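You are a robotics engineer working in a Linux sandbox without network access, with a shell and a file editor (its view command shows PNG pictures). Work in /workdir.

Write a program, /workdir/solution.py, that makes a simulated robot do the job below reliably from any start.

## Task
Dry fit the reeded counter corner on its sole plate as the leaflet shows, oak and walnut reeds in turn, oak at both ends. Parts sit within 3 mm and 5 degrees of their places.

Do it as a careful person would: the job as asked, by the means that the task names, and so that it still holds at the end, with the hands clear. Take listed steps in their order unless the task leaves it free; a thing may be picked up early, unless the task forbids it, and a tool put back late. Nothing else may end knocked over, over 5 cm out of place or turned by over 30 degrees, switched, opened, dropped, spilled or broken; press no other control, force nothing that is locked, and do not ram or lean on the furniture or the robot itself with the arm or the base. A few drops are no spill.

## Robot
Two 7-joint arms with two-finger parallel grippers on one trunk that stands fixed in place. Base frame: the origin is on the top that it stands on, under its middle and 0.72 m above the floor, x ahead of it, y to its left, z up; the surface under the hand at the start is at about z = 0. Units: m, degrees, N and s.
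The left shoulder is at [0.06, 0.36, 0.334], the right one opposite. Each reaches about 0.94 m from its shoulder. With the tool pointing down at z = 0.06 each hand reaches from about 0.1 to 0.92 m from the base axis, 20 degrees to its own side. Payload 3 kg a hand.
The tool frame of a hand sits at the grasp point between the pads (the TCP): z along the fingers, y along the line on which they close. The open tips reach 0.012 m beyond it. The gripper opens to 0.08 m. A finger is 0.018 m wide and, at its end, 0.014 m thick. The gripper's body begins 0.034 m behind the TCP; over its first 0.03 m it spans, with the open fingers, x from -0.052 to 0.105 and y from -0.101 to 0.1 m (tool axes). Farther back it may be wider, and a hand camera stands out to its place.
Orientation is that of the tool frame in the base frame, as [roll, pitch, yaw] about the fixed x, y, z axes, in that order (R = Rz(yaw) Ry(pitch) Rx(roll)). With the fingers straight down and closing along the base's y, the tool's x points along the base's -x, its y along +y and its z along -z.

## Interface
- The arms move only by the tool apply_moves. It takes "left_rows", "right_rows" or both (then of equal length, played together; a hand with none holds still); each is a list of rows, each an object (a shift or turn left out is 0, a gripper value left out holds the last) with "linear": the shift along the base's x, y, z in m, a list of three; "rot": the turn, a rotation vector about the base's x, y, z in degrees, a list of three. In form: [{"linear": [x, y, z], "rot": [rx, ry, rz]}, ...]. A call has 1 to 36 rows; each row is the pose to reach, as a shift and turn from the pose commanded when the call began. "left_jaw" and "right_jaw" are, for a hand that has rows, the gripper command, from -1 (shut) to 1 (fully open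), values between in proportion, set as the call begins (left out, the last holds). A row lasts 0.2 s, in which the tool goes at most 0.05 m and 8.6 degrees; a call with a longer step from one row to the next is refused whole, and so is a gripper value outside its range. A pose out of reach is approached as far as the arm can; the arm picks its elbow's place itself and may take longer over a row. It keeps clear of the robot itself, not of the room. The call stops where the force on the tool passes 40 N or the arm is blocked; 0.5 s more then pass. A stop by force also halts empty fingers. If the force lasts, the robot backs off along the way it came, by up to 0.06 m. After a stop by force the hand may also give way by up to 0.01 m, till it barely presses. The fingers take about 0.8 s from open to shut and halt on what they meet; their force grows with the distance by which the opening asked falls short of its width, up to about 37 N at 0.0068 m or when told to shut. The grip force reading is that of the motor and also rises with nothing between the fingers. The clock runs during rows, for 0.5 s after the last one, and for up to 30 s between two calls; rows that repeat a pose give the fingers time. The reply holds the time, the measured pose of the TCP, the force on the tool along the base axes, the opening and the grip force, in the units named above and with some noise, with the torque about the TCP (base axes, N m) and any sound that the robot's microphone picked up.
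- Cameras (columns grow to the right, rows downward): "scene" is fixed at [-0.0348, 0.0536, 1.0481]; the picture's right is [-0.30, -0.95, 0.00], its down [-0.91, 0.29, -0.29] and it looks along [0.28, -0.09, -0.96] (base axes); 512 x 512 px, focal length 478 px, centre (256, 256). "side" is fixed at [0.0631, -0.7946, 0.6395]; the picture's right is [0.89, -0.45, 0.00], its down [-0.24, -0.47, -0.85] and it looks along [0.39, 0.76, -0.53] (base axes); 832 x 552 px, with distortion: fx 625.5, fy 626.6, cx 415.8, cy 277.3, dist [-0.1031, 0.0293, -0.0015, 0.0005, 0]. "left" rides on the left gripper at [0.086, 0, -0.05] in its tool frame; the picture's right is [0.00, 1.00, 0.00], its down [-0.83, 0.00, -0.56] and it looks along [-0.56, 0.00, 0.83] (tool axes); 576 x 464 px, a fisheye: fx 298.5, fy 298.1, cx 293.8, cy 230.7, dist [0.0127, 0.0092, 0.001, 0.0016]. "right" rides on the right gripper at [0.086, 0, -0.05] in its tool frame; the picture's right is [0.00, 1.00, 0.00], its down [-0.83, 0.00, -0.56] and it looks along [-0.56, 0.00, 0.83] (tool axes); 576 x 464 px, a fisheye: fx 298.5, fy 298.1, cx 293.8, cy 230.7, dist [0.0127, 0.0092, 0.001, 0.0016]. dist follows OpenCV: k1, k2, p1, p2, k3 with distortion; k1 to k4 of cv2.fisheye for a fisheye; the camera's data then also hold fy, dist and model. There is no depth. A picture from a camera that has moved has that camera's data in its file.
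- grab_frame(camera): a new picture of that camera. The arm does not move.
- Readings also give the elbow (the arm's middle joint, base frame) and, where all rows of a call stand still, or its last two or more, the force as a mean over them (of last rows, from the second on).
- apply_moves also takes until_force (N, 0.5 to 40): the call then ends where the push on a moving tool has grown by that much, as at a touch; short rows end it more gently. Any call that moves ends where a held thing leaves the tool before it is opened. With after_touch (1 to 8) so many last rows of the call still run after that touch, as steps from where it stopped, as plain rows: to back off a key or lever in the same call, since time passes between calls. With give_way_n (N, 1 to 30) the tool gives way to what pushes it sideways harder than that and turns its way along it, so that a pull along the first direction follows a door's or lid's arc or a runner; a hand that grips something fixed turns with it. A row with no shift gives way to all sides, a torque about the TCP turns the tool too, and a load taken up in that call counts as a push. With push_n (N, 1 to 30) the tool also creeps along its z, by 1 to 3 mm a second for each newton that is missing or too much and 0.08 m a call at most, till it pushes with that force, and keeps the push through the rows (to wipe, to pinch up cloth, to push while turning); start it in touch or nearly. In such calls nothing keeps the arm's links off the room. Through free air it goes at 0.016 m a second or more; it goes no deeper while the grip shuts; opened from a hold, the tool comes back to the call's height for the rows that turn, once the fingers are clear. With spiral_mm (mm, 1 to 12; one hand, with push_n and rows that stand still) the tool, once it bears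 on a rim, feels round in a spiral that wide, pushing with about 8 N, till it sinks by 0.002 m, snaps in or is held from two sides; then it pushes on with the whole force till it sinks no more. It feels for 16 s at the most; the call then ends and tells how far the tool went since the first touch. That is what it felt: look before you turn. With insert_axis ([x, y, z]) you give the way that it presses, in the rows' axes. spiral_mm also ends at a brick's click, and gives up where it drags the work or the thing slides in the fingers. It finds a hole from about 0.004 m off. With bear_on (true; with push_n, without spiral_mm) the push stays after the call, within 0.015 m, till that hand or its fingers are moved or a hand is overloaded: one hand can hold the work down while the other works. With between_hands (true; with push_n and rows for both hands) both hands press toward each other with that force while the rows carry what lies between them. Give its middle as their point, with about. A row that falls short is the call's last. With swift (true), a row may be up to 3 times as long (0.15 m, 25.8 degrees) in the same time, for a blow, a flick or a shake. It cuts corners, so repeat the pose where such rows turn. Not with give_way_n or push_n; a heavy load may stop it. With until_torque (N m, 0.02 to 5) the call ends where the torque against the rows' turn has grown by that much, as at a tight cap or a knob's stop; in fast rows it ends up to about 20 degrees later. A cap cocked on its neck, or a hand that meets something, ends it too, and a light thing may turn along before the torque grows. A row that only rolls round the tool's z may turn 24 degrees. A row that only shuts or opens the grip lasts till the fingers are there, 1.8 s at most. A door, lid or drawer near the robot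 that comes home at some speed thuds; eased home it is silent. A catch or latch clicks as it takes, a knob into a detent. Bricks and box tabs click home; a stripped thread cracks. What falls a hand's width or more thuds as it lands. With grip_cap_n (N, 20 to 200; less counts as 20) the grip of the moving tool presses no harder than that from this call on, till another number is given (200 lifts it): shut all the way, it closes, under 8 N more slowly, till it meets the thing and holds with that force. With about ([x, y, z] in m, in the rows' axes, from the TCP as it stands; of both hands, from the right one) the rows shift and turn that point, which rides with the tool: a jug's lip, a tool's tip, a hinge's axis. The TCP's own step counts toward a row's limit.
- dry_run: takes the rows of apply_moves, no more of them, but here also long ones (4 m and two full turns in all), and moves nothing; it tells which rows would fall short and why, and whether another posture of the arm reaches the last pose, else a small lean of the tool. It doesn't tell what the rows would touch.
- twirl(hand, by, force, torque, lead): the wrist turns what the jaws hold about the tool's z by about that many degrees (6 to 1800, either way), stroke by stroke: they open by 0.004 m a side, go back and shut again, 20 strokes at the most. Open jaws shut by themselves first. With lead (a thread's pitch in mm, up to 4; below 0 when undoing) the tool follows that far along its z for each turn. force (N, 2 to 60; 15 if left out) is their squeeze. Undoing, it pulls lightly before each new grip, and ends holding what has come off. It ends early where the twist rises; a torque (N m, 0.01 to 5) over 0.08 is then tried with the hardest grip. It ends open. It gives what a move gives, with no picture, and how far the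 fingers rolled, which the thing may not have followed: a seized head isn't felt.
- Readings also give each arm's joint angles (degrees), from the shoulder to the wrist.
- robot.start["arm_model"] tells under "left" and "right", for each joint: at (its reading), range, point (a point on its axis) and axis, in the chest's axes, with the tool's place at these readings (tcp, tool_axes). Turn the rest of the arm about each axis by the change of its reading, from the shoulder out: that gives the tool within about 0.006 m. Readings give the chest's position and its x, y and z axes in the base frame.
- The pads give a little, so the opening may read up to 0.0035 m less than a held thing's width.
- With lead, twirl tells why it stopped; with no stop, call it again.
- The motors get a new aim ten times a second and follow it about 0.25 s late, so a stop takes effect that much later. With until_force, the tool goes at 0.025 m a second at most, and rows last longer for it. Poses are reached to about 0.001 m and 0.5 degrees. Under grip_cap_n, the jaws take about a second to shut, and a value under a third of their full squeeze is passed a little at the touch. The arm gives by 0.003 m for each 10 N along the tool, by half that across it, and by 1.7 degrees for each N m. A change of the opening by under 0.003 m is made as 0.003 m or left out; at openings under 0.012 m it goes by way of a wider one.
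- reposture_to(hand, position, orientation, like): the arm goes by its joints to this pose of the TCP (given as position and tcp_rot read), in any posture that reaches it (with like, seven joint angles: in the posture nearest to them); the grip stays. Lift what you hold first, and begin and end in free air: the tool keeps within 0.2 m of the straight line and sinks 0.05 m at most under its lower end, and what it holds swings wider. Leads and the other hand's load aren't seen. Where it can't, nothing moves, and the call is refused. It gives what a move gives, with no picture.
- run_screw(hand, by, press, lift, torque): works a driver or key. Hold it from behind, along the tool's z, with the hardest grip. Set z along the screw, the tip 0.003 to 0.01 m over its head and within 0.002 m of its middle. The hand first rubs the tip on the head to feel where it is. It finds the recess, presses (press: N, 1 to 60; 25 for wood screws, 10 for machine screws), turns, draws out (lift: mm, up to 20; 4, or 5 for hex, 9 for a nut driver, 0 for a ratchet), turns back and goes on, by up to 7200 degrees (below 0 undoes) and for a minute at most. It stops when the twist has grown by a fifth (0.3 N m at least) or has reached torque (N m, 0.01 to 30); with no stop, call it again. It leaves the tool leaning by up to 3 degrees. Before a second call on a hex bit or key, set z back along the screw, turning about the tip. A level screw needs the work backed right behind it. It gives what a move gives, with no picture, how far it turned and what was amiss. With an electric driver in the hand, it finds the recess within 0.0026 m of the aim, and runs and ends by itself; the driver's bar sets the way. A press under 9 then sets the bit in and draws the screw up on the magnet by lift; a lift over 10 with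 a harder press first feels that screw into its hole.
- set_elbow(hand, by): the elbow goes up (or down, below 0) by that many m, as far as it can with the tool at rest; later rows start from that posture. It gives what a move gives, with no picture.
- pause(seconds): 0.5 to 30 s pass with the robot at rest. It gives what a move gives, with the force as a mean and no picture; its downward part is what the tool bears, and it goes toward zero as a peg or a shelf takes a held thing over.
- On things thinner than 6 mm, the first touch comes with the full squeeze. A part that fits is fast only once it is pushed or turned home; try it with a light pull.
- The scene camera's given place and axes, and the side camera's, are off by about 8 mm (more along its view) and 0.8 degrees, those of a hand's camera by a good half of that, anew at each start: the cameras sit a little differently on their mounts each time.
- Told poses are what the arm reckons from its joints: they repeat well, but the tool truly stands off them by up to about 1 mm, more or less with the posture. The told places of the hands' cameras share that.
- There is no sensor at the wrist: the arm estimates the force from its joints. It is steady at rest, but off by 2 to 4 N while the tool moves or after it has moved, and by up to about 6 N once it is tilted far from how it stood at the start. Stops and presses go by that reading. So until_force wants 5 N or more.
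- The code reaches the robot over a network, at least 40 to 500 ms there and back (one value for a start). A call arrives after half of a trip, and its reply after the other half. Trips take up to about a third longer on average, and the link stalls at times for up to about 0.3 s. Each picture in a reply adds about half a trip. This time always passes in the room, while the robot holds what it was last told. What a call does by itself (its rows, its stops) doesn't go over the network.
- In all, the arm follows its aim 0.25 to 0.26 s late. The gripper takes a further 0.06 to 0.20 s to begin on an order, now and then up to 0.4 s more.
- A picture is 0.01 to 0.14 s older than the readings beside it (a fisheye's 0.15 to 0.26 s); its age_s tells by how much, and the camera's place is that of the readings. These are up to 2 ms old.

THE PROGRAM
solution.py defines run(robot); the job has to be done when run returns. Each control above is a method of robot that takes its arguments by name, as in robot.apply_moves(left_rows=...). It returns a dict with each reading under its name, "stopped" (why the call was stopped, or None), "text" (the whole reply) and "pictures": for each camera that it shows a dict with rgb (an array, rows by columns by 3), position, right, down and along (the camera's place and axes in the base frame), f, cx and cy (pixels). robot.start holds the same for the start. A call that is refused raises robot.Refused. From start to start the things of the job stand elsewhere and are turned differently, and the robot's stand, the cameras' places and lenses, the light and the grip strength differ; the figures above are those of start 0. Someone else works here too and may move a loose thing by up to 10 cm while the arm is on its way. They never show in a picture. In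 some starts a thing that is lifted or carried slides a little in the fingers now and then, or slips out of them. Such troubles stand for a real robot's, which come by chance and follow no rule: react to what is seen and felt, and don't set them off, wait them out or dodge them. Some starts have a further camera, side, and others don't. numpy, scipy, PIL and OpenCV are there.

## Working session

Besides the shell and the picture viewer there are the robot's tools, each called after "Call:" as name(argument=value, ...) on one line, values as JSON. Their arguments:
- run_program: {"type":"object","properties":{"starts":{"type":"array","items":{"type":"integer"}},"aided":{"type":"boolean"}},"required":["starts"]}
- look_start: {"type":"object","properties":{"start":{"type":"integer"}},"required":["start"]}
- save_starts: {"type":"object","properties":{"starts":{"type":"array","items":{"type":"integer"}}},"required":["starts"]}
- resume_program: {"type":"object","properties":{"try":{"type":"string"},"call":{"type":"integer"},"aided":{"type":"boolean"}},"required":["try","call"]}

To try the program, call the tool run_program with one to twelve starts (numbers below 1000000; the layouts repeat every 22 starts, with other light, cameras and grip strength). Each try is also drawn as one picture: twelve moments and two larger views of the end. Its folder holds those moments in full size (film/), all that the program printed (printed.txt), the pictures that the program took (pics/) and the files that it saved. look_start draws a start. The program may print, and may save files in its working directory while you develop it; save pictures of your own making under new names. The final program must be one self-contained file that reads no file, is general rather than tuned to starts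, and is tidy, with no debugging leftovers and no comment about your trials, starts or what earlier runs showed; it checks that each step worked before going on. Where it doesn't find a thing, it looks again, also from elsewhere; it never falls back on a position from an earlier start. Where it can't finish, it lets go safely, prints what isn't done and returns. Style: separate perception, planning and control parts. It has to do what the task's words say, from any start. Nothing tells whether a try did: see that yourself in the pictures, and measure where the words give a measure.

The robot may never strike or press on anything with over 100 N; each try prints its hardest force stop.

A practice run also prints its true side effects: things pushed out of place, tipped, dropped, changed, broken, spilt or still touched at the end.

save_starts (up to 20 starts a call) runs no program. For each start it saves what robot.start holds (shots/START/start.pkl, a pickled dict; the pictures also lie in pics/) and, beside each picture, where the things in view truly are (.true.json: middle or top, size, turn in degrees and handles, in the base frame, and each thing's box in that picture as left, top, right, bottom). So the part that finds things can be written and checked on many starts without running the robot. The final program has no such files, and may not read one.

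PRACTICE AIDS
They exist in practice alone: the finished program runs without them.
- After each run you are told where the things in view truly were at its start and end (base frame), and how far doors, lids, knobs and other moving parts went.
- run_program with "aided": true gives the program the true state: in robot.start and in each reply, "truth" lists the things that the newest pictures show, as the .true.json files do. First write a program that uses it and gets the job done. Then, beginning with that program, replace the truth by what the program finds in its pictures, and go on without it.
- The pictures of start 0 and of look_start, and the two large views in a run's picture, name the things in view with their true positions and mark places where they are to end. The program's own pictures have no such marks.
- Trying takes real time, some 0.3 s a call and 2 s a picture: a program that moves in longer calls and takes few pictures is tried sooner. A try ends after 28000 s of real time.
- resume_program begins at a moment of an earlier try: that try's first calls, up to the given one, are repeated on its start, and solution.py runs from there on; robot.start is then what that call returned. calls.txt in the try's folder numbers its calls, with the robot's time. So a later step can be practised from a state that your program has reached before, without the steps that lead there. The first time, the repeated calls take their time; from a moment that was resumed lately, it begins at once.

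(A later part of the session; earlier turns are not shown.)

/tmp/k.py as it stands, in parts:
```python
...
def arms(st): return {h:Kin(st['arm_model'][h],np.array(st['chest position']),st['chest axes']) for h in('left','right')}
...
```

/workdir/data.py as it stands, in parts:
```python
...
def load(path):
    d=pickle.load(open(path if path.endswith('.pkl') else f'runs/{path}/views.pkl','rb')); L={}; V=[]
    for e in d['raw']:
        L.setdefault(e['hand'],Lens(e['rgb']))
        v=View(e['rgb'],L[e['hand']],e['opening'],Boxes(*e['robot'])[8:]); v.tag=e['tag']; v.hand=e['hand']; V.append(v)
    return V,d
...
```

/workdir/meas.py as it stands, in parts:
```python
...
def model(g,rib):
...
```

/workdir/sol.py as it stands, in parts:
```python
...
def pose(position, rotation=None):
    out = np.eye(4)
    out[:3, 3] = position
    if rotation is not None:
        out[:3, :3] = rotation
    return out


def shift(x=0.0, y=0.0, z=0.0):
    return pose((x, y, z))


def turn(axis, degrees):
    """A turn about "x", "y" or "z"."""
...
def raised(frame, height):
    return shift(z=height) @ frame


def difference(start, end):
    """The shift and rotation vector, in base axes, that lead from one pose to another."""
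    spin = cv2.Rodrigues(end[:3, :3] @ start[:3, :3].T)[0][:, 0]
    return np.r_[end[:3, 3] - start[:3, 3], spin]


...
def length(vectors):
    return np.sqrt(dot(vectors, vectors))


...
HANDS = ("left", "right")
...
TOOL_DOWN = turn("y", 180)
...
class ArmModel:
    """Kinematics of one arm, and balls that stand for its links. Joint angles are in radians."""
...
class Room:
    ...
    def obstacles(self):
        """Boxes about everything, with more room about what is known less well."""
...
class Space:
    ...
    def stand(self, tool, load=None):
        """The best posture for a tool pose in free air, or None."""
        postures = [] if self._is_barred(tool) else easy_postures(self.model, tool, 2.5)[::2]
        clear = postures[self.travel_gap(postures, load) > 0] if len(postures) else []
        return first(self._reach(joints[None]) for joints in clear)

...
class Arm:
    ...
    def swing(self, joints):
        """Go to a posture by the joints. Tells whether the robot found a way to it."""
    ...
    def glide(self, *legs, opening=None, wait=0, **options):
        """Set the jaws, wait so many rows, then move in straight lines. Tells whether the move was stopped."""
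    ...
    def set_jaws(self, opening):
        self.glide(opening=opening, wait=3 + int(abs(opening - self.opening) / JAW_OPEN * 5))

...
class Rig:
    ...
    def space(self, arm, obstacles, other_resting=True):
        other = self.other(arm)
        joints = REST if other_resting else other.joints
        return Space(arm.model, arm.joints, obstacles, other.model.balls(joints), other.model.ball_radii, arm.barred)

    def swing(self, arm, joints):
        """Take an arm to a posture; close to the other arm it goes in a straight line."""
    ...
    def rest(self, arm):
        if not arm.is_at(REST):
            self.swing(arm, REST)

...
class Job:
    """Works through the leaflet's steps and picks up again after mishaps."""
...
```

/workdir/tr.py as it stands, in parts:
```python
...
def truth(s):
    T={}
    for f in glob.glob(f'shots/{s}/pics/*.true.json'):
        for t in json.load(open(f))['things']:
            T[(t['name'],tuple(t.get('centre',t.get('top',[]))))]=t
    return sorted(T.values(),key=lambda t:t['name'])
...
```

```bash
cd /workdir && cat tr.py | head -20; sed -n 255,414p src/10_models.py
```

```text
import json,glob,sys
def truth(s):
    T={}
    for f in glob.glob(f'shots/{s}/pics/*.true.json'):
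        for t in json.load(open(f))['things']:
            T[(t['name'],tuple(t.get('centre',t.get('top',[]))))]=t
    return sorted(T.values(),key=lambda t:t['name'])
if __name__=='__main__':
    for s in map(int,sys.argv[1:]):
        print('==',s, [f.split('_')[-1][:-4] for f in glob.glob(f'shots/{s}/pics/*.png')])
        T=truth(s)
        for t in T:
            if 'reed' in t['name'] and t['tilt']==0: continue
            print('  ',t['name'],t.get('centre'),t['size'],t['yaw'],t['tilt'],t.get('foot_top_z'),{k:v for k,v in t.items() if k not in('name','centre','size','yaw','tilt','foot_top_z','box')} or '')
        print('   reeds',len([t for t in T if 'reed' in t['name']]))
def boxes_of(things):
    return Boxes.joined(thing.boxes for thing in things)


# =============================================================================
# Model of the robot
# =============================================================================

HANDS = ("left", "right")
JAW_OPEN = 80 * MM
FINGER_TIP = 12 * MM
TOOL_DOWN = turn("y", 180)
REST = np.radians([15, -44, 0, 95, 0, 110, -45])
CAMERA_MOUNT = shift(0.0864, 0, -0.0503) @ turn("y", -34.2) @ turn("z", 90)
CAMERA_POST = Boxes.spanning((-60, 58, -56, 56, 0, 110), (-110, 10, -35, 35, 0, 300), (-150, -20, -45, 45, 0, 1000),
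                             (-200, 60, -130, 130, 930, 1200))
PALM = Boxes.spanning((-22, 22, -102, 102, -60, -34), (-33, 33, -104, 104, -110, -60),
                      (-53, -30, -18, 18, -88, -44), (70, 107, -18, 18, -88, -44),
                      (20, 80, -10, 10, -100, -66), (-46, 46, -100, 100, -160, -110))


@lru_cache(maxsize=256)
def fingers(opening):
    """Both fingers in the tool frame, each as a pad and two steps of its slanting stem."""
    half = opening / 2 / MM
    return Boxes.spanning(*[(-x, x, side * (half + near), side * (half + far), low, high) for side in (-1, 1)
                            for x, near, far, low, high in ((9, 0, 14, -8, 12), (10, 3, 20, -18, -8),
                                                            (11, 3, 27, -34, -18))])


def skew_of(axis):
    x, y, z = axis
    return np.array([[0, -z, y], [z, 0, -x], [-y, x, 0.0]])


def about(axis, angles):
    skew, angles = skew_of(axis), np.asarray(angles)[..., None, None]
    return np.eye(3) + np.sin(angles) * skew + (1 - np.cos(angles)) * (skew @ skew)


def angle_about(axis, start, end):
    return np.arctan2(dot(cross(start, end), axis), dot(start, end) - dot(start, axis) * dot(end, axis))


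def two_turns(outer, inner, start, end, branch):
    """The angles about two crossing axes that take one vector to another, inner turn first."""
    cosine, normal = outer @ inner, cross(outer, inner)
    a = (cosine * dot(start, inner) - dot(end, outer)) / (cosine ** 2 - 1)
    b = (cosine * dot(end, outer) - dot(start, inner)) / (cosine ** 2 - 1)
    c = branch * np.sqrt((dot(start, start) - a * a - b * b - 2 * a * b * cosine) / (normal @ normal))
    midway = a[..., None] * outer + b[..., None] * inner + c[..., None] * normal
    return angle_about(outer, midway, end), angle_about(inner, start, midway)


class ArmModel:
    """Kinematics of one arm, and balls that stand for its links. Joint angles are in radians."""

    def __init__(self, start, hand):
        model = start["arm_model"][hand]
        chest = pose(start["chest position"], np.array(start["chest axes"]).T)
        self.side = 1.0 if hand == "left" else -1.0
        self.zero, self.limits = np.radians(model["at"]), np.radians(model["range"])
        self.axes = unit(np.array(model["axis"]) @ chest[:3, :3].T)
        self.points = carry(chest, model["point"])
        self.tool = chest @ pose(model["tcp"], Rotation.from_matrix(np.array(model["tool_axes"]).T).as_matrix())
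        self.shoulder = self.points[1]
        self.screws = np.zeros((7, 4, 4))
        self.screws[:, :3, :3] = [skew_of(axis) for axis in self.axes]
        self.screws[:, :3, 3] = cross(self.points, self.axes)
        self.ball_links, self.ball_centres, self.ball_radii = map(np.array, zip(*self._balls()))
        links = self.ball_links
        self.ball_pairs = np.nonzero((links[:, None] >= 5) & (links[:, None] - links[None] >= 4))

    def _balls(self):
        shoulder, elbow, wrist = self.points[[1, 3, 5]]
        upper = unit(self.points[2] - shoulder)
        fore = self.axes[4] * np.sign(self.axes[4] @ (wrist - elbow))
        inward = -self.side * self.axes[5]
        balls = [(0, shoulder - UP * d, 0.068) for d in (0.0, 0.06, 0.12, 0.18, 0.24, 0.30)]
        balls += [(0, shoulder - (0.07, 0, 0.30), 0.085)]
        balls += [(1, shoulder + self.axes[1] * d, 0.062) for d in (-0.06, 0.06)]
        balls += [(2, shoulder + upper * d, 0.062) for d in (0.07, 0.14, 0.21)]
        balls += [(3, elbow + self.axes[3] * d, 0.062) for d in (-0.05, 0.05)]
        balls += [(4, wrist - fore * d, 0.06) for d in (0.32, 0.26, 0.21)]
        balls += [(5, wrist - fore * d + inward * 0.075, 0.04) for d in (0.16, 0.11, 0.055, 0.0)]
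        balls += [(5, wrist + inward * 0.02, 0.055)]
        balls += [(6, carry(self.tool, (0, 0, -z)), 0.048) for z in (0.14, 0.19, 0.24)]
        balls += [(7, carry(self.tool, (0, y, -0.07)), 0.038) for y in (-0.07, -0.035, 0, 0.035, 0.07)]
        balls += [(7, carry(self.tool, (0.088, 0, -0.066)), 0.025)]
        balls += [(7, carry(self.tool, (0, y, -0.01)), 0.022) for y in (-0.045, 0.045)]
        return balls

    def _links(self, joints):
        angles = (joints - self.zero)[..., None, None]
        steps = EYE + np.sin(angles) * self.screws + (1 - np.cos(angles)) * (self.screws @ self.screws)
        frames = [np.broadcast_to(EYE, joints.shape[:-1] + (4, 4))]
        for i in range(7):
            frames.append(frames[-1] @ steps[..., i, :, :])
        return np.stack(frames, -3)

    def forward(self, joints):
        return self._links(joints)[..., 7, :, :] @ self.tool

    def balls(self, joints):
        frames = self._links(joints)[..., self.ball_links, :, :]
        return times(frames[..., :3, :3], self.ball_centres) + frames[..., :3, 3]

    def own_gap(self, joints):
        """The least gap between the arm's far and near links."""
        centres, (i, j) = self.balls(joints), self.ball_pairs
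        return (length(centres[..., i, :] - centres[..., j, :]) - self.ball_radii[i] - self.ball_radii[j]).min(-1)

    def margins(self, joints):
        return np.degrees(np.minimum(joints - self.limits[:, 0], self.limits[:, 1] - joints))

    def postures(self, tool, count=80):
        """All postures that reach a tool pose, found by sweeping the last joint."""
        shoulder, elbow, wrist, axes = *self.points[[1, 3, 5]], self.axes
        motion = tool @ inverse(self.tool)
        t7 = np.linspace(*self.limits[6], count) - self.zero[6]
        r7 = about(axes[6], t7)
        seen = times(r7, carry(inverse(motion), shoulder) - self.points[6]) + self.points[6] - wrist
        upper, fore = shoulder - elbow, wrist - elbow
        found = []
        with np.errstate(invalid="ignore"):
            bend = np.arccos((upper @ upper + fore @ fore - dot(seen, seen)) / (2 * length(upper) * length(fore)))
            now = angle_about(axes[3], upper, fore)
            t4 = np.sign(now) * bend - now
            for wrist_branch, shoulder_branch in itertools.product((1, -1), repeat=2):
                t6, t5 = two_turns(axes[5], axes[4], times(about(axes[3], -t4), upper) - fore, seen, wrist_branch)
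                outer = about(axes[3], t4) @ about(axes[4], -t5) @ about(axes[5], -t6) @ r7
                inner = motion[:3, :3] @ np.swapaxes(outer, 1, 2)
                t1, t2 = two_turns(axes[0], axes[1], axes[2], inner @ axes[2], shoulder_branch)
                left = np.swapaxes(about(axes[0], t1) @ about(axes[1], t2), 1, 2) @ inner
                t3 = angle_about(axes[2], axes[3], left @ axes[3])
                found.append(np.c_[t1, t2, t3, t4, -t5, -t6, t7] + self.zero)
            middle = self.limits.mean(1)
            found = (np.concatenate(found) - middle + np.pi) % (2 * np.pi) - np.pi + middle
            return found[self.margins(found).min(1) > 0]

    def follow(self, joints, tools):
        """The postures of least motion along a row of tool poses, or None where it loses them."""
        track = []
        for tool in tools:
            for _ in range(8):
                links = self._links(joints)
                now = links[7] @ self.tool
                error = difference(now, tool)
                if length(error) < 5e-4:
                    break
                axes = times(links[:7, :3, :3], self.axes)
                points = times(links[:7, :3, :3], self.points) + links[:7, :3, 3]
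                jacobian = np.c_[cross(axes, now[:3, 3] - points), axes].T
                joints = joints + jacobian.T @ np.linalg.solve(jacobian @ jacobian.T + 1e-5 * np.eye(6), error)
            else:
                return None
            track.append(joints)
        return np.array(track)
```

```bash
cd /workdir && cat > t21.py <<'E'
from sol import *
from tr import truth
import pickle
np.set_printoptions(suppress=True, precision=1, linewidth=200)
for s in range(22):
    st=pickle.load(open(f'shots/{s}/start.pkl','rb'))
    sh={h:ArmModel(st,h).shoulder for h in HANDS}
    for t in truth(s):
        if 'rib' in t['name'] or 'cap' in t['name']:
            # truth yaw: chord direction; middle of bounding box
            yaw=np.radians(t['yaw']); u=np.array([np.cos(yaw),np.sin(yaw)]); v=np.array([-u[1],u[0]])
            # concave side: +v (from start 2: yaw 98, concave toward -x)
            cen=np.array(t['centre'][:2])+v*(0.193-0.049)
            pts=[cen+r*(-v*np.cos(a)+u*np.sin(a)) for r in np.linspace(.135,.193,5) for a in np.radians(np.linspace(-45,45,31))]
            for h in HANDS:
                d=np.array(pts)-sh[h][:2]; k=length(d).argmin()
                if length(d[k])<0.13: print(s,t['name'],h,'%.0f'%(length(d[k])*1e3),'bearing %.0f'%np.degrees(np.arctan2(d[k,1],d[k,0])), sh[h]*1e3)
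        else:
            for h in HANDS:
                d=np.array(t['centre'][:2])-sh[h][:2]
                if length(d)<0.17: print('   ',s,t['name'],h,'%.0f'%(length(d)*1e3),t['tilt'])
E
python3 t21.py
```

```text
2 curved oak cap right 118 bearing 72 [  59.7 -360.1  334. ]
2 curved top rib left 90 bearing -28 [ 59.9 359.9 334. ]
3 curved oak cap right 119 bearing 62 [  59.8 -359.8  334.1]
8 curved top rib left 102 bearing -8 [ 60.  359.9 334. ]
9 curved top rib left 111 bearing 7 [ 60.  359.9 334.1]
10 curved oak cap right 109 bearing -60 [  60.  -360.   333.8]
    11 beech dowel right 147 0
    12 beech dowel right 123 0
12 curved top rib left 119 bearing 0 [ 60.2 359.9 334.1]
14 curved oak cap right 127 bearing -69 [  59.9 -359.9  334.2]
17 curved top rib left 115 bearing -97 [ 60.1 360.  334.2]
21 curved top rib left 125 bearing 4 [ 60.1 359.9 334. ]
```

```bash
cd /workdir && for r in 6 9 10 18; do grep -m2 "meet the robot" runs/017_start$r/log.txt | cut -c1-420; done; cat sol.py > solution.py && cat >> solution.py <<'E'

def run(robot):
    import pickle, time
    np.set_printoptions(suppress=True, precision=1, linewidth=200)
    job=Job(robot); rig=job.rig
    for arm in rig.arms.values(): arm.glide((raised(arm.tool, max(0.0, 0.38 - arm.tool[2, 3])), 0.2))
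    L,R=rig.arms['left'],rig.arms['right']
    rig.rest(R)
    tool=pose((0.33,-0.28,0.25))@turn('z',-60)@TOOL_DOWN
    reach=rig.space(L,job.room.obstacles()).stand(tool); rig.swing(L,reach.joints)
    out=[]; base=R.model.shoulder*(1,1,0)
    t0=time.time()
    for opening in (0.08,0.024):
        L.set_jaws(opening)
        for bearing,z,spin,lean in itertools.product((-10,45),(0.016,),range(0,360,45),(0,15,30,45)):
            if opening<0.05 and bearing>0: continue
            tools=[pose(base)@turn('z',bearing)@shift(r,0,z)@turn('y',lean)@turn('z',spin)@TOOL_DOWN for r in np.arange(0.25,0.075,-0.005)]
            rows=[difference(L.tool,t) for t in tools]
            try:
                r=robot.dry_run(left_rows=[{'linear':w[:3].tolist(),'rot':np.degrees(w[3:]).tolist()} for w in rows]); text=r['text']
            except robot.Refused as e: text='REFUSED '+str(e); r={}
            out.append(dict(opening=opening,bearing=bearing,z=z,spin=spin,lean=lean,tools=tools,text=text,joints=L.joints,other=R.joints))
    pickle.dump(out,open('dry.pkl','wb'))
    print(time.time()-t0,[k for k in r]); print(out[0]['text'][:900])
E
```

```text
(no output)
```

Call:
run_program(starts=[12], aided=true)

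```text
start 12: the program ran to its end; ended at 29 s after 103 calls; force stops 0; side effects: none; picture: runs/021_start12/film.png
truly, at the start (base frame, m): curved top rib middle [0.23, 0.339, 0.009], turned -80.0 degrees; curved oak cap middle [0.119, -0.041, 0.011], turned -88.0 degrees; oak reed middle [0.394, 0.376, 0.059], turned -88.0 degrees; walnut reed middle [0.396, 0.322, 0.059], turned -88.0 degrees; oak reed middle [0.398, 0.268, 0.059], turned -88.0 degrees; walnut reed middle [0.451, 0.351, 0.059], turned -88.0 degrees; oak reed middle [0.453, 0.297, 0.059], turned -88.0 degrees; walnut reed middle [0.4, 0.214, 0.059], turned -88.0 degrees; oak reed middle [0.455, 0.243, 0.059], turned -88.0 degrees; walnut reed middle [0.457, 0.189, 0.059], turned -88.0 degrees; oak reed middle [0.401, 0.16, 0.059], turned -88.0 degrees; plywood stud middle [0.352, -0.021, 0.009], turned 134.0 degrees; plywood stud middle [0.489, -0.417, 0.051], turned 61.0 degrees; plywood stud middle [0.259, -0.292, 0.051], turned -142.0 degrees; plywood stud middle [0.36, -0.535, 0.02], turned 4.0 degrees; beech dowel middle [0.182, -0.38, 0.014], turned -122.0 degrees
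truly, at the end (base frame, m): curved top rib middle [0.23, 0.339, 0.009], turned -80.0 degrees; curved oak cap middle [0.119, -0.041, 0.011], turned -88.0 degrees; oak reed middle [0.394, 0.376, 0.059], turned -88.0 degrees; walnut reed middle [0.396, 0.322, 0.059], turned -88.0 degrees; oak reed middle [0.398, 0.268, 0.059], turned -88.0 degrees; walnut reed middle [0.451, 0.351, 0.059], turned -88.0 degrees; oak reed middle [0.453, 0.297, 0.059], turned -88.0 degrees; walnut reed middle [0.4, 0.214, 0.059], turned -88.0 degrees; oak reed middle [0.455, 0.243, 0.059], turned -88.0 degrees; walnut reed middle [0.457, 0.189, 0.059], turned -88.0 degrees; oak reed middle [0.401, 0.16, 0.059], turned -88.0 degrees; plywood stud middle [0.352, -0.021, 0.009], turned 134.0 degrees; plywood stud middle [0.489, -0.417, 0.051], turned 61.0 degrees; plywood stud middle [0.259, -0.292, 0.051], turned -142.0 degrees; plywood stud middle [0.36, -0.535, 0.02], turned 4.0 degrees; beech dowel middle [0.182, -0.38, 0.014], turned -122.0 degrees
159.32116389274597 ['stopped', 'text', 'left hand would fall short', 'truth', 'pictures']
left hand would fall short: row 1, 9, 10, 11, 12, 13, 14, 15, 16, 17, 18, 19, 20, 21, 22, 23, 24, 25, 26, 27, 28, 29, 30, 31, 32, 33, 34, 35 (row 1: the arm is stretched; short by 0.006 m and 1.0 degrees; no clear posture reaches the last pose from here)
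```

```bash
cd /workdir && cat > t22.py <<'E'
import pickle,re
D=pickle.load(open('runs/021_start12/dry.pkl','rb'))
for d in D:
    t=d['text']; m=re.search(r'row ([\d, ]+) \((.*)\)',t)
    if not m: print(d['opening'],d['bearing'],d['spin'],d['lean'],t[:100]); continue
    rows=[int(x) for x in m.group(1).split(',')]
    k=35
    while k-1 in rows: k-=1
    print(d['opening'],d['bearing'],d['spin'],d['lean'],'last ok r',250-5*(k-2),'|',m.group(2)[:70].replace('the arm ',''))
E
python3 t22.py | awk '{print}' | head -100; grep -h "short" runs/017_start{6,9,10,18}/log.txt | cut -c1-330 | awk 'NR%12==1' | head
```

```text
0.08 -10 0 0 last ok r 215 | row 1: is stretched; short by 0.006 m and 1.0 degrees; no clea
0.08 -10 0 15 last ok r 190 | row 1: is stretched; short by 0.055 m and 10.0 degrees; no cle
0.08 -10 0 30 last ok r 255 | row 1: is stretched; short by 0.1 m and 21.0 degrees; no clear
0.08 -10 0 45 last ok r 255 | row 1: is stretched; short by 0.134 m and 33.0 degrees; no cle
0.08 -10 45 0 last ok r 200 | row 1: is stretched; short by 0.006 m and 2.0 degrees; no clea
0.08 -10 45 15 last ok r 155 | row 1: is stretched; short by 0.063 m and 22.0 degrees; no cle
0.08 -10 45 30 last ok r 255 | row 1: is stretched; short by 0.118 m and 43.0 degrees; no cle
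0.08 -10 45 45 last ok r 255 | row 1: is stretched; short by 0.155 m and 60.0 degrees; no cle
0.08 -10 90 0 last ok r 255 | row 1: joint 7 at its end (1 is at the shoulder); short by 0.03 m and 
0.08 -10 90 15 last ok r 255 | row 1: is stretched; short by 0.074 m and 39.0 degrees; no cle
0.08 -10 90 30 last ok r 255 | row 1: is stretched; short by 0.139 m and 74.0 degrees; no cle
0.08 -10 90 45 last ok r 255 | row 1: is stretched; short by 0.173 m and 92.0 degrees; no cle
0.08 -10 135 0 last ok r 170 | row 1: is stretched; short by 0.005 m and 3.0 degrees; no clea
0.08 -10 135 15 last ok r 155 | row 1: is stretched; short by 0.037 m and 24.0 degrees; no cle
0.08 -10 135 30 last ok r 255 | row 1: is stretched; short by 0.055 m and 35.0 degrees; no cle
0.08 -10 135 45 last ok r 255 | row 1: is stretched; short by 0.065 m and 42.0 degrees; no cle
0.08 -10 180 0 last ok r 155 | row 1: is stretched; short by 0.006 m and 3.0 degrees; no clea
0.08 -10 180 15 last ok r 140 | row 1: is stretched; short by 0.039 m and 18.0 degrees; no cle
0.08 -10 180 30 last ok r 125 | row 1: is stretched; short by 0.06 m and 30.0 degrees; no clea
0.08 -10 180 45 last ok r 255 | row 1: is stretched; short by 0.073 m and 37.0 degrees; no cle
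0.08 -10 225 0 last ok r 170 | row 10: would meet the other arm; short by 0.004 m and 0.0 deg
0.08 -10 225 15 last ok r 155 | row 1: is stretched; short by 0.041 m and 13.0 degrees; no cle
0.08 -10 225 30 last ok r 255 | row 1: is stretched; short by 0.065 m and 21.0 degrees; no cle
0.08 -10 225 45 last ok r 255 | row 1: is stretched; short by 0.084 m and 30.0 degrees; no cle
0.08 -10 270 0 last ok r 210 | row 1: is stretched; short by 0.006 m and 1.0 degrees; no clea
0.08 -10 270 15 last ok r 185 | row 1: is stretched; short by 0.044 m and 7.0 degrees; no clea
0.08 -10 270 30 last ok r 255 | row 1: is stretched; short by 0.075 m and 14.0 degrees; no cle
0.08 -10 270 45 last ok r 255 | row 1: is stretched; short by 0.096 m and 21.0 degrees; no cle
0.08 -10 315 0 last ok r 165 | row 1: is stretched; short by 0.005 m and 0.0 degrees; no clea
0.08 -10 315 15 last ok r 155 | row 1: is stretched; short by 0.049 m and 3.0 degrees; no clea
0.08 -10 315 30 last ok r 135 | row 1: is stretched; short by 0.086 m and 10.0 degrees; no cle
0.08 -10 315 45 last ok r 255 | row 1: is stretched; short by 0.114 m and 19.0 degrees; no cle
0.08 45 0 0 last ok r 215 | row 9: would meet the robot's body; short by 0.005 m and 0.0 d
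0.08 45 0 15 last ok r 195 | row 13: would meet the robot's body; short by 0.003 m and 0.0 
0.08 45 0 30 last ok r 165 | row 19: would meet the robot's body; short by 0.006 m and 0.0 
0.08 45 0 45 last ok r 140 | row 24: would meet the robot's body; short by 0.004 m and 0.0 
0.08 45 45 0 last ok r 255 | row 1: would meet the robot's body; short by 0.012 m and 7.0 d
0.08 45 45 15 last ok r 160 | row 20: would meet the robot's body; short by 0.006 m and 0.0 
0.08 45 45 30 last ok r 140 | row 24: would meet the robot's body; short by 0.007 m and 0.0 
0.08 45 45 45 last ok r 140 | row 24: would meet the robot's body; short by 0.006 m and 0.0 
0.08 45 90 0 last ok r 205 | row 11: would meet the robot's body; short by 0.006 m and 0.0 
0.08 45 90 15 last ok r 190 | row 14: would meet the robot's body; short by 0.006 m and 0.0 
0.08 45 90 30 last ok r 170 | row 18: would meet the robot's body; short by 0.006 m and 0.0 
0.08 45 90 45 last ok r 150 | row 22: would meet the robot's body; short by 0.008 m and 0.0 
0.08 45 135 0 last ok r 180 | row 16: would meet the robot's body; short by 0.003 m and 0.0 
0.08 45 135 15 last ok r 155 | row 21: would meet the robot's body; short by 0.004 m and 0.0 
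0.08 45 135 30 last ok r 140 | row 24: would meet the robot's body; short by 0.006 m and 0.0 
0.08 45 135 45 last ok r 140 | row 24: would meet the robot's body; short by 0.005 m and 0.0 
0.08 45 180 0 last ok r 155 | row 21: would meet the robot's body; short by 0.007 m and 0.0 
0.08 45 180 15 last ok r 145 | row 23: would meet the robot's body; short by 0.004 m and 0.0 
0.08 45 180 30 last ok r 130 | row 26: would meet the robot's body; short by 0.003 m and 0.0 
0.08 45 180 45 last ok r 110 | row 30: would meet the robot's body; short by 0.006 m and 0.0 
0.08 45 225 0 last ok r 170 | row 18: would meet the robot's body; short by 0.004 m and 0.0 
0.08 45 225 15 last ok r 155 | row 21: would meet the robot's body; short by 0.005 m and 0.0 
0.08 45 225 30 last ok r 140 | row 24: would meet the robot's body; short by 0.007 m and 0.0 
0.08 45 225 45 last ok r 140 | row 24: would meet the robot's body; short by 0.006 m and 0.0 
0.08 45 270 0 last ok r 210 | row 10: would meet the robot's body; short by 0.005 m and 0.0 
0.08 45 270 15 last ok r 190 | row 14: would meet the robot's body; short by 0.006 m and 0.0 
0.08 45 270 30 last ok r 170 | row 18: would meet the robot's body; short by 0.006 m and 0.0 
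0.08 45 270 45 last ok r 150 | row 22: would meet the robot's body; short by 0.008 m and 0.0 
0.08 45 315 0 last ok r 170 | row 18: would meet the robot's body; short by 0.003 m and 0.0 
0.08 45 315 15 last ok r 155 | row 21: would meet the robot's body; short by 0.003 m and 0.0 
0.08 45 315 30 last ok r 140 | row 24: would meet the robot's body; short by 0.006 m and 0.0 
0.08 45 315 45 last ok r 140 | row 24: would meet the robot's body; short by 0.005 m and 0.0 
0.024 -10 0 0 last ok r 215 | row 1: is stretched; short by 0.006 m and 1.0 degrees; no clea
0.024 -10 0 15 last ok r 190 | row 1: is stretched; short by 0.054 m and 10.0 degrees; no cle
0.024 -10 0 30 last ok r 255 | row 1: is stretched; short by 0.101 m and 21.0 degrees; no cle
0.024 -10 0 45 last ok r 255 | row 1: is stretched; short by 0.134 m and 33.0 degrees; no cle
0.024 -10 45 0 last ok r 200 | row 1: is stretched; short by 0.006 m and 2.0 degrees; no clea
0.024 -10 45 15 last ok r 155 | row 1: is stretched; short by 0.063 m and 22.0 degrees; no cle
0.024 -10 45 30 last ok r 255 | row 1: is stretched; short by 0.118 m and 43.0 degrees; no cle
0.024 -10 45 45 last ok r 255 | row 1: is stretched; short by 0.155 m and 60.0 degrees; no cle
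0.024 -10 90 0 last ok r 255 | row 1: joint 7 at its end (1 is at the shoulder); short by 0.03 m and 
0.024 -10 90 15 last ok r 255 | row 1: is stretched; short by 0.074 m and 38.0 degrees; no cle
0.024 -10 90 30 last ok r 255 | row 1: is stretched; short by 0.137 m and 72.0 degrees; no cle
0.024 -10 90 45 last ok r 255 | row 1: is stretched; short by 0.173 m and 92.0 degrees; no cle
0.024 -10 135 0 last ok r 175 | row 1: is stretched; short by 0.005 m and 3.0 degrees; no clea
0.024 -10 135 15 last ok r 155 | row 1: is stretched; short by 0.037 m and 24.0 degrees; no cle
0.024 -10 135 30 last ok r 125 | row 1: is stretched; short by 0.054 m and 35.0 degrees; no cle
0.024 -10 135 45 last ok r 255 | row 1: is stretched; short by 0.065 m and 42.0 degrees; no cle
0.024 -10 180 0 last ok r 155 | row 1: is stretched; short by 0.006 m and 3.0 degrees; no clea
0.024 -10 180 15 last ok r 140 | row 1: is stretched; short by 0.039 m and 18.0 degrees; no cle
0.024 -10 180 30 last ok r 125 | row 1: is stretched; short by 0.059 m and 29.0 degrees; no cle
0.024 -10 180 45 last ok r 255 | row 1: is stretched; short by 0.073 m and 37.0 degrees; no cle
0.024 -10 225 0 last ok r 170 | row 18: would meet the robot's body; short by 0.004 m and 0.0 
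0.024 -10 225 15 last ok r 155 | row 1: is stretched; short by 0.041 m and 13.0 degrees; no cle
0.024 -10 225 30 last ok r 255 | row 1: is stretched; short by 0.065 m and 21.0 degrees; no cle
0.024 -10 225 45 last ok r 255 | row 1: is stretched; short by 0.083 m and 30.0 degrees; no cle
0.024 -10 270 0 last ok r 210 | row 1: is stretched; short by 0.005 m and 1.0 degrees; no clea
0.024 -10 270 15 last ok r 185 | row 1: is stretched; short by 0.044 m and 7.0 degrees; no clea
0.024 -10 270 30 last ok r 255 | row 1: is stretched; short by 0.074 m and 13.0 degrees; no cle
0.024 -10 270 45 last ok r 255 | row 1: is stretched; short by 0.096 m and 21.0 degrees; no cle
0.024 -10 315 0 last ok r 165 | row 1: is stretched; short by 0.006 m and 0.0 degrees; no clea
0.024 -10 315 15 last ok r 155 | row 1: is stretched; short by 0.048 m and 3.0 degrees; no clea
0.024 -10 315 30 last ok r 130 | row 1: is stretched; short by 0.085 m and 10.0 degrees; no cle
0.024 -10 315 45 last ok r 255 | row 1: is stretched; short by 0.115 m and 19.0 degrees; no cle
```

```bash
cd /workdir && cat sol.py > solution.py && cat >> solution.py <<'E'

def run(robot):
    import pickle, time
    np.set_printoptions(suppress=True, precision=1, linewidth=200)
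    job=Job(robot); rig=job.rig
    for arm in rig.arms.values(): arm.glide((raised(arm.tool, max(0.0, 0.38 - arm.tool[2, 3])), 0.2))
    L,R=rig.arms['left'],rig.arms['right']
    rig.rest(R)
    out=[]
    def probe(tag,base,bearing,z,spin,lean,r0=0.25):
        tools=[pose(base)@turn('z',bearing)@shift(r,0,z)@turn('y',lean)@turn('z',spin)@TOOL_DOWN for r in r0-0.005*np.arange(35)]
        rows=[difference(L.tool,t) for t in tools]
        try: text=robot.dry_run(left_rows=[{'linear':w[:3].tolist(),'rot':np.degrees(w[3:]).tolist()} for w in rows])['text']
        except robot.Refused as e: text='REFUSED '+str(e)
        out.append(dict(tag=tag,r0=r0,opening=L.opening,bearing=bearing,z=z,spin=spin,lean=lean,tools=tools,text=text,joints=L.joints,other=R.joints))
    def go(p,a):
        reach=rig.space(L,job.room.obstacles()).stand(pose(p)@turn('z',a)@TOOL_DOWN); rig.swing(L,reach.joints)
    go((0.3,-0.15,0.25),-60)
    base=R.model.shoulder*(1,1,0)
    for bearing,z in itertools.product((50,),(0.05,0.08,0.11,0.14,0.17,0.2,0.23,0.26,0.3,0.35,0.4)):
        probe('other',base,bearing,z,270,0); probe('other',base,bearing,z,180,0); probe('other',base,bearing,z,180,45); probe('other',base,bearing,z,270,-20,0.3)
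    for bearing in (20,80,100): probe('other',base,bearing,0.016,270,0); probe('other',base,bearing,0.016,180,30)
    for z in (0.016,0.1,0.2): probe('post',np.zeros(3),0,z,0,0); probe('post',np.zeros(3),0,z,180,0); probe('post',np.array([0,-0.17,0]),0,z,0,0)
    go((0.36,0.2,0.25),0)
    base=L.model.shoulder*(1,1,0)
    for bearing,z,spin,lean in itertools.product((-45,),(0.016,0.1),(180,270,0),(0,15,-15,30)): probe('own',base,bearing,z,spin,lean,0.3)
    pickle.dump(out,open('dry.pkl','wb'))
E
cat > t22.py <<'E'
import pickle,re,sys
D=pickle.load(open(sys.argv[1],'rb'))
for d in D:
    t=d['text']; m=re.search(r'row ([\d, ]+) \((.*)\)',t)
    head=(d['tag'],d['bearing'],d['z'],d['spin'],d['lean'])
    if not m: print(*head,t[:60]); continue
    rows=[int(x) for x in m.group(1).split(',')]
    ok=[k for k in range(1,36) if k not in rows]
    print(*head,'ok r',[round(d['r0']*1e3)-5*(k-1) for k in ok[:1]+ok[-1:]],'|',m.group(2)[:38].replace('the arm ',''))
E
```

```text
(no output)
```

Call:
run_program(starts=[12], aided=true)

```text
start 12: the program ran to its end; ended at 24 s after 90 calls; force stops 0; side effects: none; picture: runs/022_start12/film.png
truly, at the start (base frame, m): curved top rib middle [0.23, 0.339, 0.009], turned -80.0 degrees; curved oak cap middle [0.119, -0.041, 0.011], turned -88.0 degrees; oak reed middle [0.394, 0.376, 0.059], turned -88.0 degrees; walnut reed middle [0.396, 0.322, 0.059], turned -88.0 degrees; oak reed middle [0.398, 0.268, 0.059], turned -88.0 degrees; walnut reed middle [0.451, 0.351, 0.059], turned -88.0 degrees; oak reed middle [0.453, 0.297, 0.059], turned -88.0 degrees; walnut reed middle [0.4, 0.214, 0.059], turned -88.0 degrees; oak reed middle [0.455, 0.243, 0.059], turned -88.0 degrees; walnut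 reed middle [0.457, 0.189, 0.059], turned -88.0 degrees; oak reed middle [0.401, 0.16, 0.059], turned -88.0 degrees; plywood stud middle [0.352, -0.021, 0.009], turned 134.0 degrees; plywood stud middle [0.489, -0.417, 0.051], turned 61.0 degrees; plywood stud middle [0.259, -0.292, 0.051], turned -142.0 degrees; plywood stud middle [0.36, -0.535, 0.02], turned 4.0 degrees; beech dowel middle [0.182, -0.38, 0.014], turned -122.0 degrees
truly, at the end (base frame, m): curved top rib middle [0.23, 0.339, 0.009], turned -80.0 degrees; curved oak cap middle [0.119, -0.041, 0.011], turned -88.0 degrees; oak reed middle [0.394, 0.376, 0.059], turned -88.0 degrees; walnut reed middle [0.396, 0.322, 0.059], turned -88.0 degrees; oak reed middle [0.398, 0.268, 0.059], turned -88.0 degrees; walnut reed middle [0.451, 0.351, 0.059], turned -88.0 degrees; oak reed middle [0.453, 0.297, 0.059], turned -88.0 degrees; walnut reed middle [0.4, 0.214, 0.059], turned -88.0 degrees; oak reed middle [0.455, 0.243, 0.059], turned -88.0 degrees; walnut reed middle [0.457, 0.189, 0.059], turned -88.0 degrees; oak reed middle [0.401, 0.16, 0.059], turned -88.0 degrees; plywood stud middle [0.352, -0.021, 0.009], turned 134.0 degrees; plywood stud middle [0.489, -0.417, 0.051], turned 61.0 degrees; plywood stud middle [0.259, -0.292, 0.051], turned -142.0 degrees; plywood stud middle [0.36, -0.535, 0.02], turned 4.0 degrees; beech dowel middle [0.182, -0.38, 0.014], turned -122.0 degrees
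```

```bash
cd /workdir && python3 t22.py runs/022_start12/dry.pkl
```

```text
other 50 0.05 270 0 ok r [250, 210] | row 10: would meet the robot's
other 50 0.05 180 0 ok r [250, 155] | row 21: would meet the robot's
other 50 0.05 180 45 ok r [250, 110] | row 30: would meet the robot's
other 50 0.05 270 -20 ok r [300, 240] | row 14: would meet the robot's
other 50 0.08 270 0 ok r [250, 205] | row 11: would meet the robot's
other 50 0.08 180 0 ok r [250, 155] | row 21: would meet the robot's
other 50 0.08 180 45 ok r [250, 110] | row 30: would meet the robot's
other 50 0.08 270 -20 ok r [300, 240] | row 14: would meet the robot's
other 50 0.11 270 0 ok r [250, 200] | row 12: would meet the robot's
other 50 0.11 180 0 ok r [250, 130] | row 26: would meet the other a
other 50 0.11 180 45 ok r [250, 110] | row 30: would meet the robot's
other 50 0.11 270 -20 ok r [300, 230] | row 16: would meet the robot's
other 50 0.14 270 0 ok r [250, 170] | row 18: would meet the other a
other 50 0.14 180 0 ok r [250, 130] | row 26: would meet the other a
other 50 0.14 180 45 ok r [250, 110] | row 30: would meet the robot's
other 50 0.14 270 -20 ok r [300, 215] | row 19: would meet the other a
other 50 0.17 270 0 ok r [250, 160] | row 20: would meet the other a
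other 50 0.17 180 0 ok r [250, 130] | row 26: would meet the other a
other 50 0.17 180 45 every row is in reach
other 50 0.17 270 -20 ok r [300, 200] | row 22: would meet the other a
other 50 0.2 270 0 ok r [250, 175] | row 17: would meet the other a
other 50 0.2 180 0 ok r [250, 130] | row 26: would meet the other a
other 50 0.2 180 45 every row is in reach
other 50 0.2 270 -20 ok r [300, 190] | row 24: would meet the other a
other 50 0.23 270 0 ok r [250, 185] | row 15: would meet the other a
other 50 0.23 180 0 ok r [250, 130] | row 26: would meet the other a
other 50 0.23 180 45 every row is in reach
other 50 0.23 270 -20 ok r [300, 205] | row 21: would meet the other a
other 50 0.26 270 0 ok r [250, 185] | row 15: would meet the other a
other 50 0.26 180 0 ok r [250, 140] | row 24: would meet the other a
other 50 0.26 180 45 ok r [250, 90] | row 34: would meet the other a
other 50 0.26 270 -20 ok r [300, 215] | row 19: would meet the other a
other 50 0.3 270 0 ok r [250, 190] | row 14: would meet the other a
other 50 0.3 180 0 ok r [250, 140] | row 24: would meet the other a
other 50 0.3 180 45 ok r [250, 100] | row 32: would meet the other a
other 50 0.3 270 -20 ok r [300, 210] | row 20: would meet the other a
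other 50 0.35 270 0 ok r [250, 165] | row 19: would meet the other a
other 50 0.35 180 0 ok r [250, 115] | row 29: would meet the other a
other 50 0.35 180 45 ok r [250, 120] | row 28: would meet the other a
other 50 0.35 270 -20 ok r [300, 195] | row 23: would meet the other a
other 50 0.4 270 0 ok r [250, 120] | row 28: would meet the other a
other 50 0.4 180 0 ok r [250, 105] | row 31: would meet the other a
other 50 0.4 180 45 ok r [250, 100] | row 32: would meet the other a
other 50 0.4 270 -20 ok r [300, 155] | row 31: would meet the other a
other 20 0.016 270 0 ok r [250, 205] | row 11: would meet the robot's
other 20 0.016 180 30 ok r [250, 125] | row 27: would meet the robot's
other 80 0.016 270 0 ok r [250, 205] | row 11: would meet the robot's
other 80 0.016 180 30 ok r [250, 125] | row 27: would meet the robot's
other 100 0.016 270 0 ok r [] | row 1: would meet the robot's 
other 100 0.016 180 30 ok r [] | row 1: would meet the robot's 
post 0 0.016 0 0 ok r [250, 140] | row 24: would meet the robot's
post 0 0.016 180 0 ok r [250, 85] | row 35: would meet the robot's
post 0 0.016 0 0 ok r [250, 130] | row 26: would meet the robot's
post 0 0.1 0 0 ok r [250, 115] | row 29: would meet the robot's
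post 0 0.1 180 0 every row is in reach
post 0 0.1 0 0 ok r [250, 130] | row 26: would meet the robot's
post 0 0.2 0 0 ok r [250, 90] | row 34: would meet the robot's
post 0 0.2 180 0 every row is in reach
post 0 0.2 0 0 ok r [250, 95] | row 33: would meet the other a
own -45 0.016 180 0 ok r [300, 155] | row 31: would meet the robot's
own -45 0.016 180 15 ok r [] | row 1: would meet the robot's 
own -45 0.016 180 -15 ok r [300, 205] | row 21: would meet the robot's
own -45 0.016 180 30 ok r [] | row 1: would meet the robot's 
own -45 0.016 270 0 ok r [300, 210] | row 20: joint 4, 6 at its end (1 is at
own -45 0.016 270 15 ok r [300, 190] | row 24: would meet the robot's
own -45 0.016 270 -15 ok r [300, 230] | row 16: would meet the robot's
own -45 0.016 270 30 ok r [300, 170] | row 28: would meet the robot's
own -45 0.016 0 0 ok r [300, 215] | row 19: would meet the robot's
own -45 0.016 0 15 ok r [300, 190] | row 24: would meet the robot's
own -45 0.016 0 -15 ok r [300, 225] | row 17: would meet the robot's
own -45 0.016 0 30 ok r [300, 165] | row 29: would meet the robot's
own -45 0.1 180 0 ok r [] | row 1: joint 7 at its end (1 is at the
own -45 0.1 180 15 ok r [] | row 1: would meet the robot's 
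own -45 0.1 180 -15 ok r [300, 185] | row 25: joint 4, 5 at its end (1 is at
own -45 0.1 180 30 ok r [] | row 1: would meet the robot's 
own -45 0.1 270 0 ok r [300, 255] | row 11: joint 4 at its end (1 is at th
own -45 0.1 270 15 ok r [300, 200] | row 22: joint 4 at its end (1 is at th
own -45 0.1 270 -15 ok r [300, 225] | row 17: would meet the robot's
own -45 0.1 270 30 ok r [300, 155] | row 31: would meet the robot's
own -45 0.1 0 0 ok r [300, 255] | row 11: joint 4 at its end (1 is at th
own -45 0.1 0 15 ok r [300, 200] | row 22: joint 4 at its end (1 is at th
own -45 0.1 0 -15 ok r [300, 225] | row 17: would meet the robot's
own -45 0.1 0 30 ok r [300, 140] | row 34: joint 2, 4 at its end (1 is at
```

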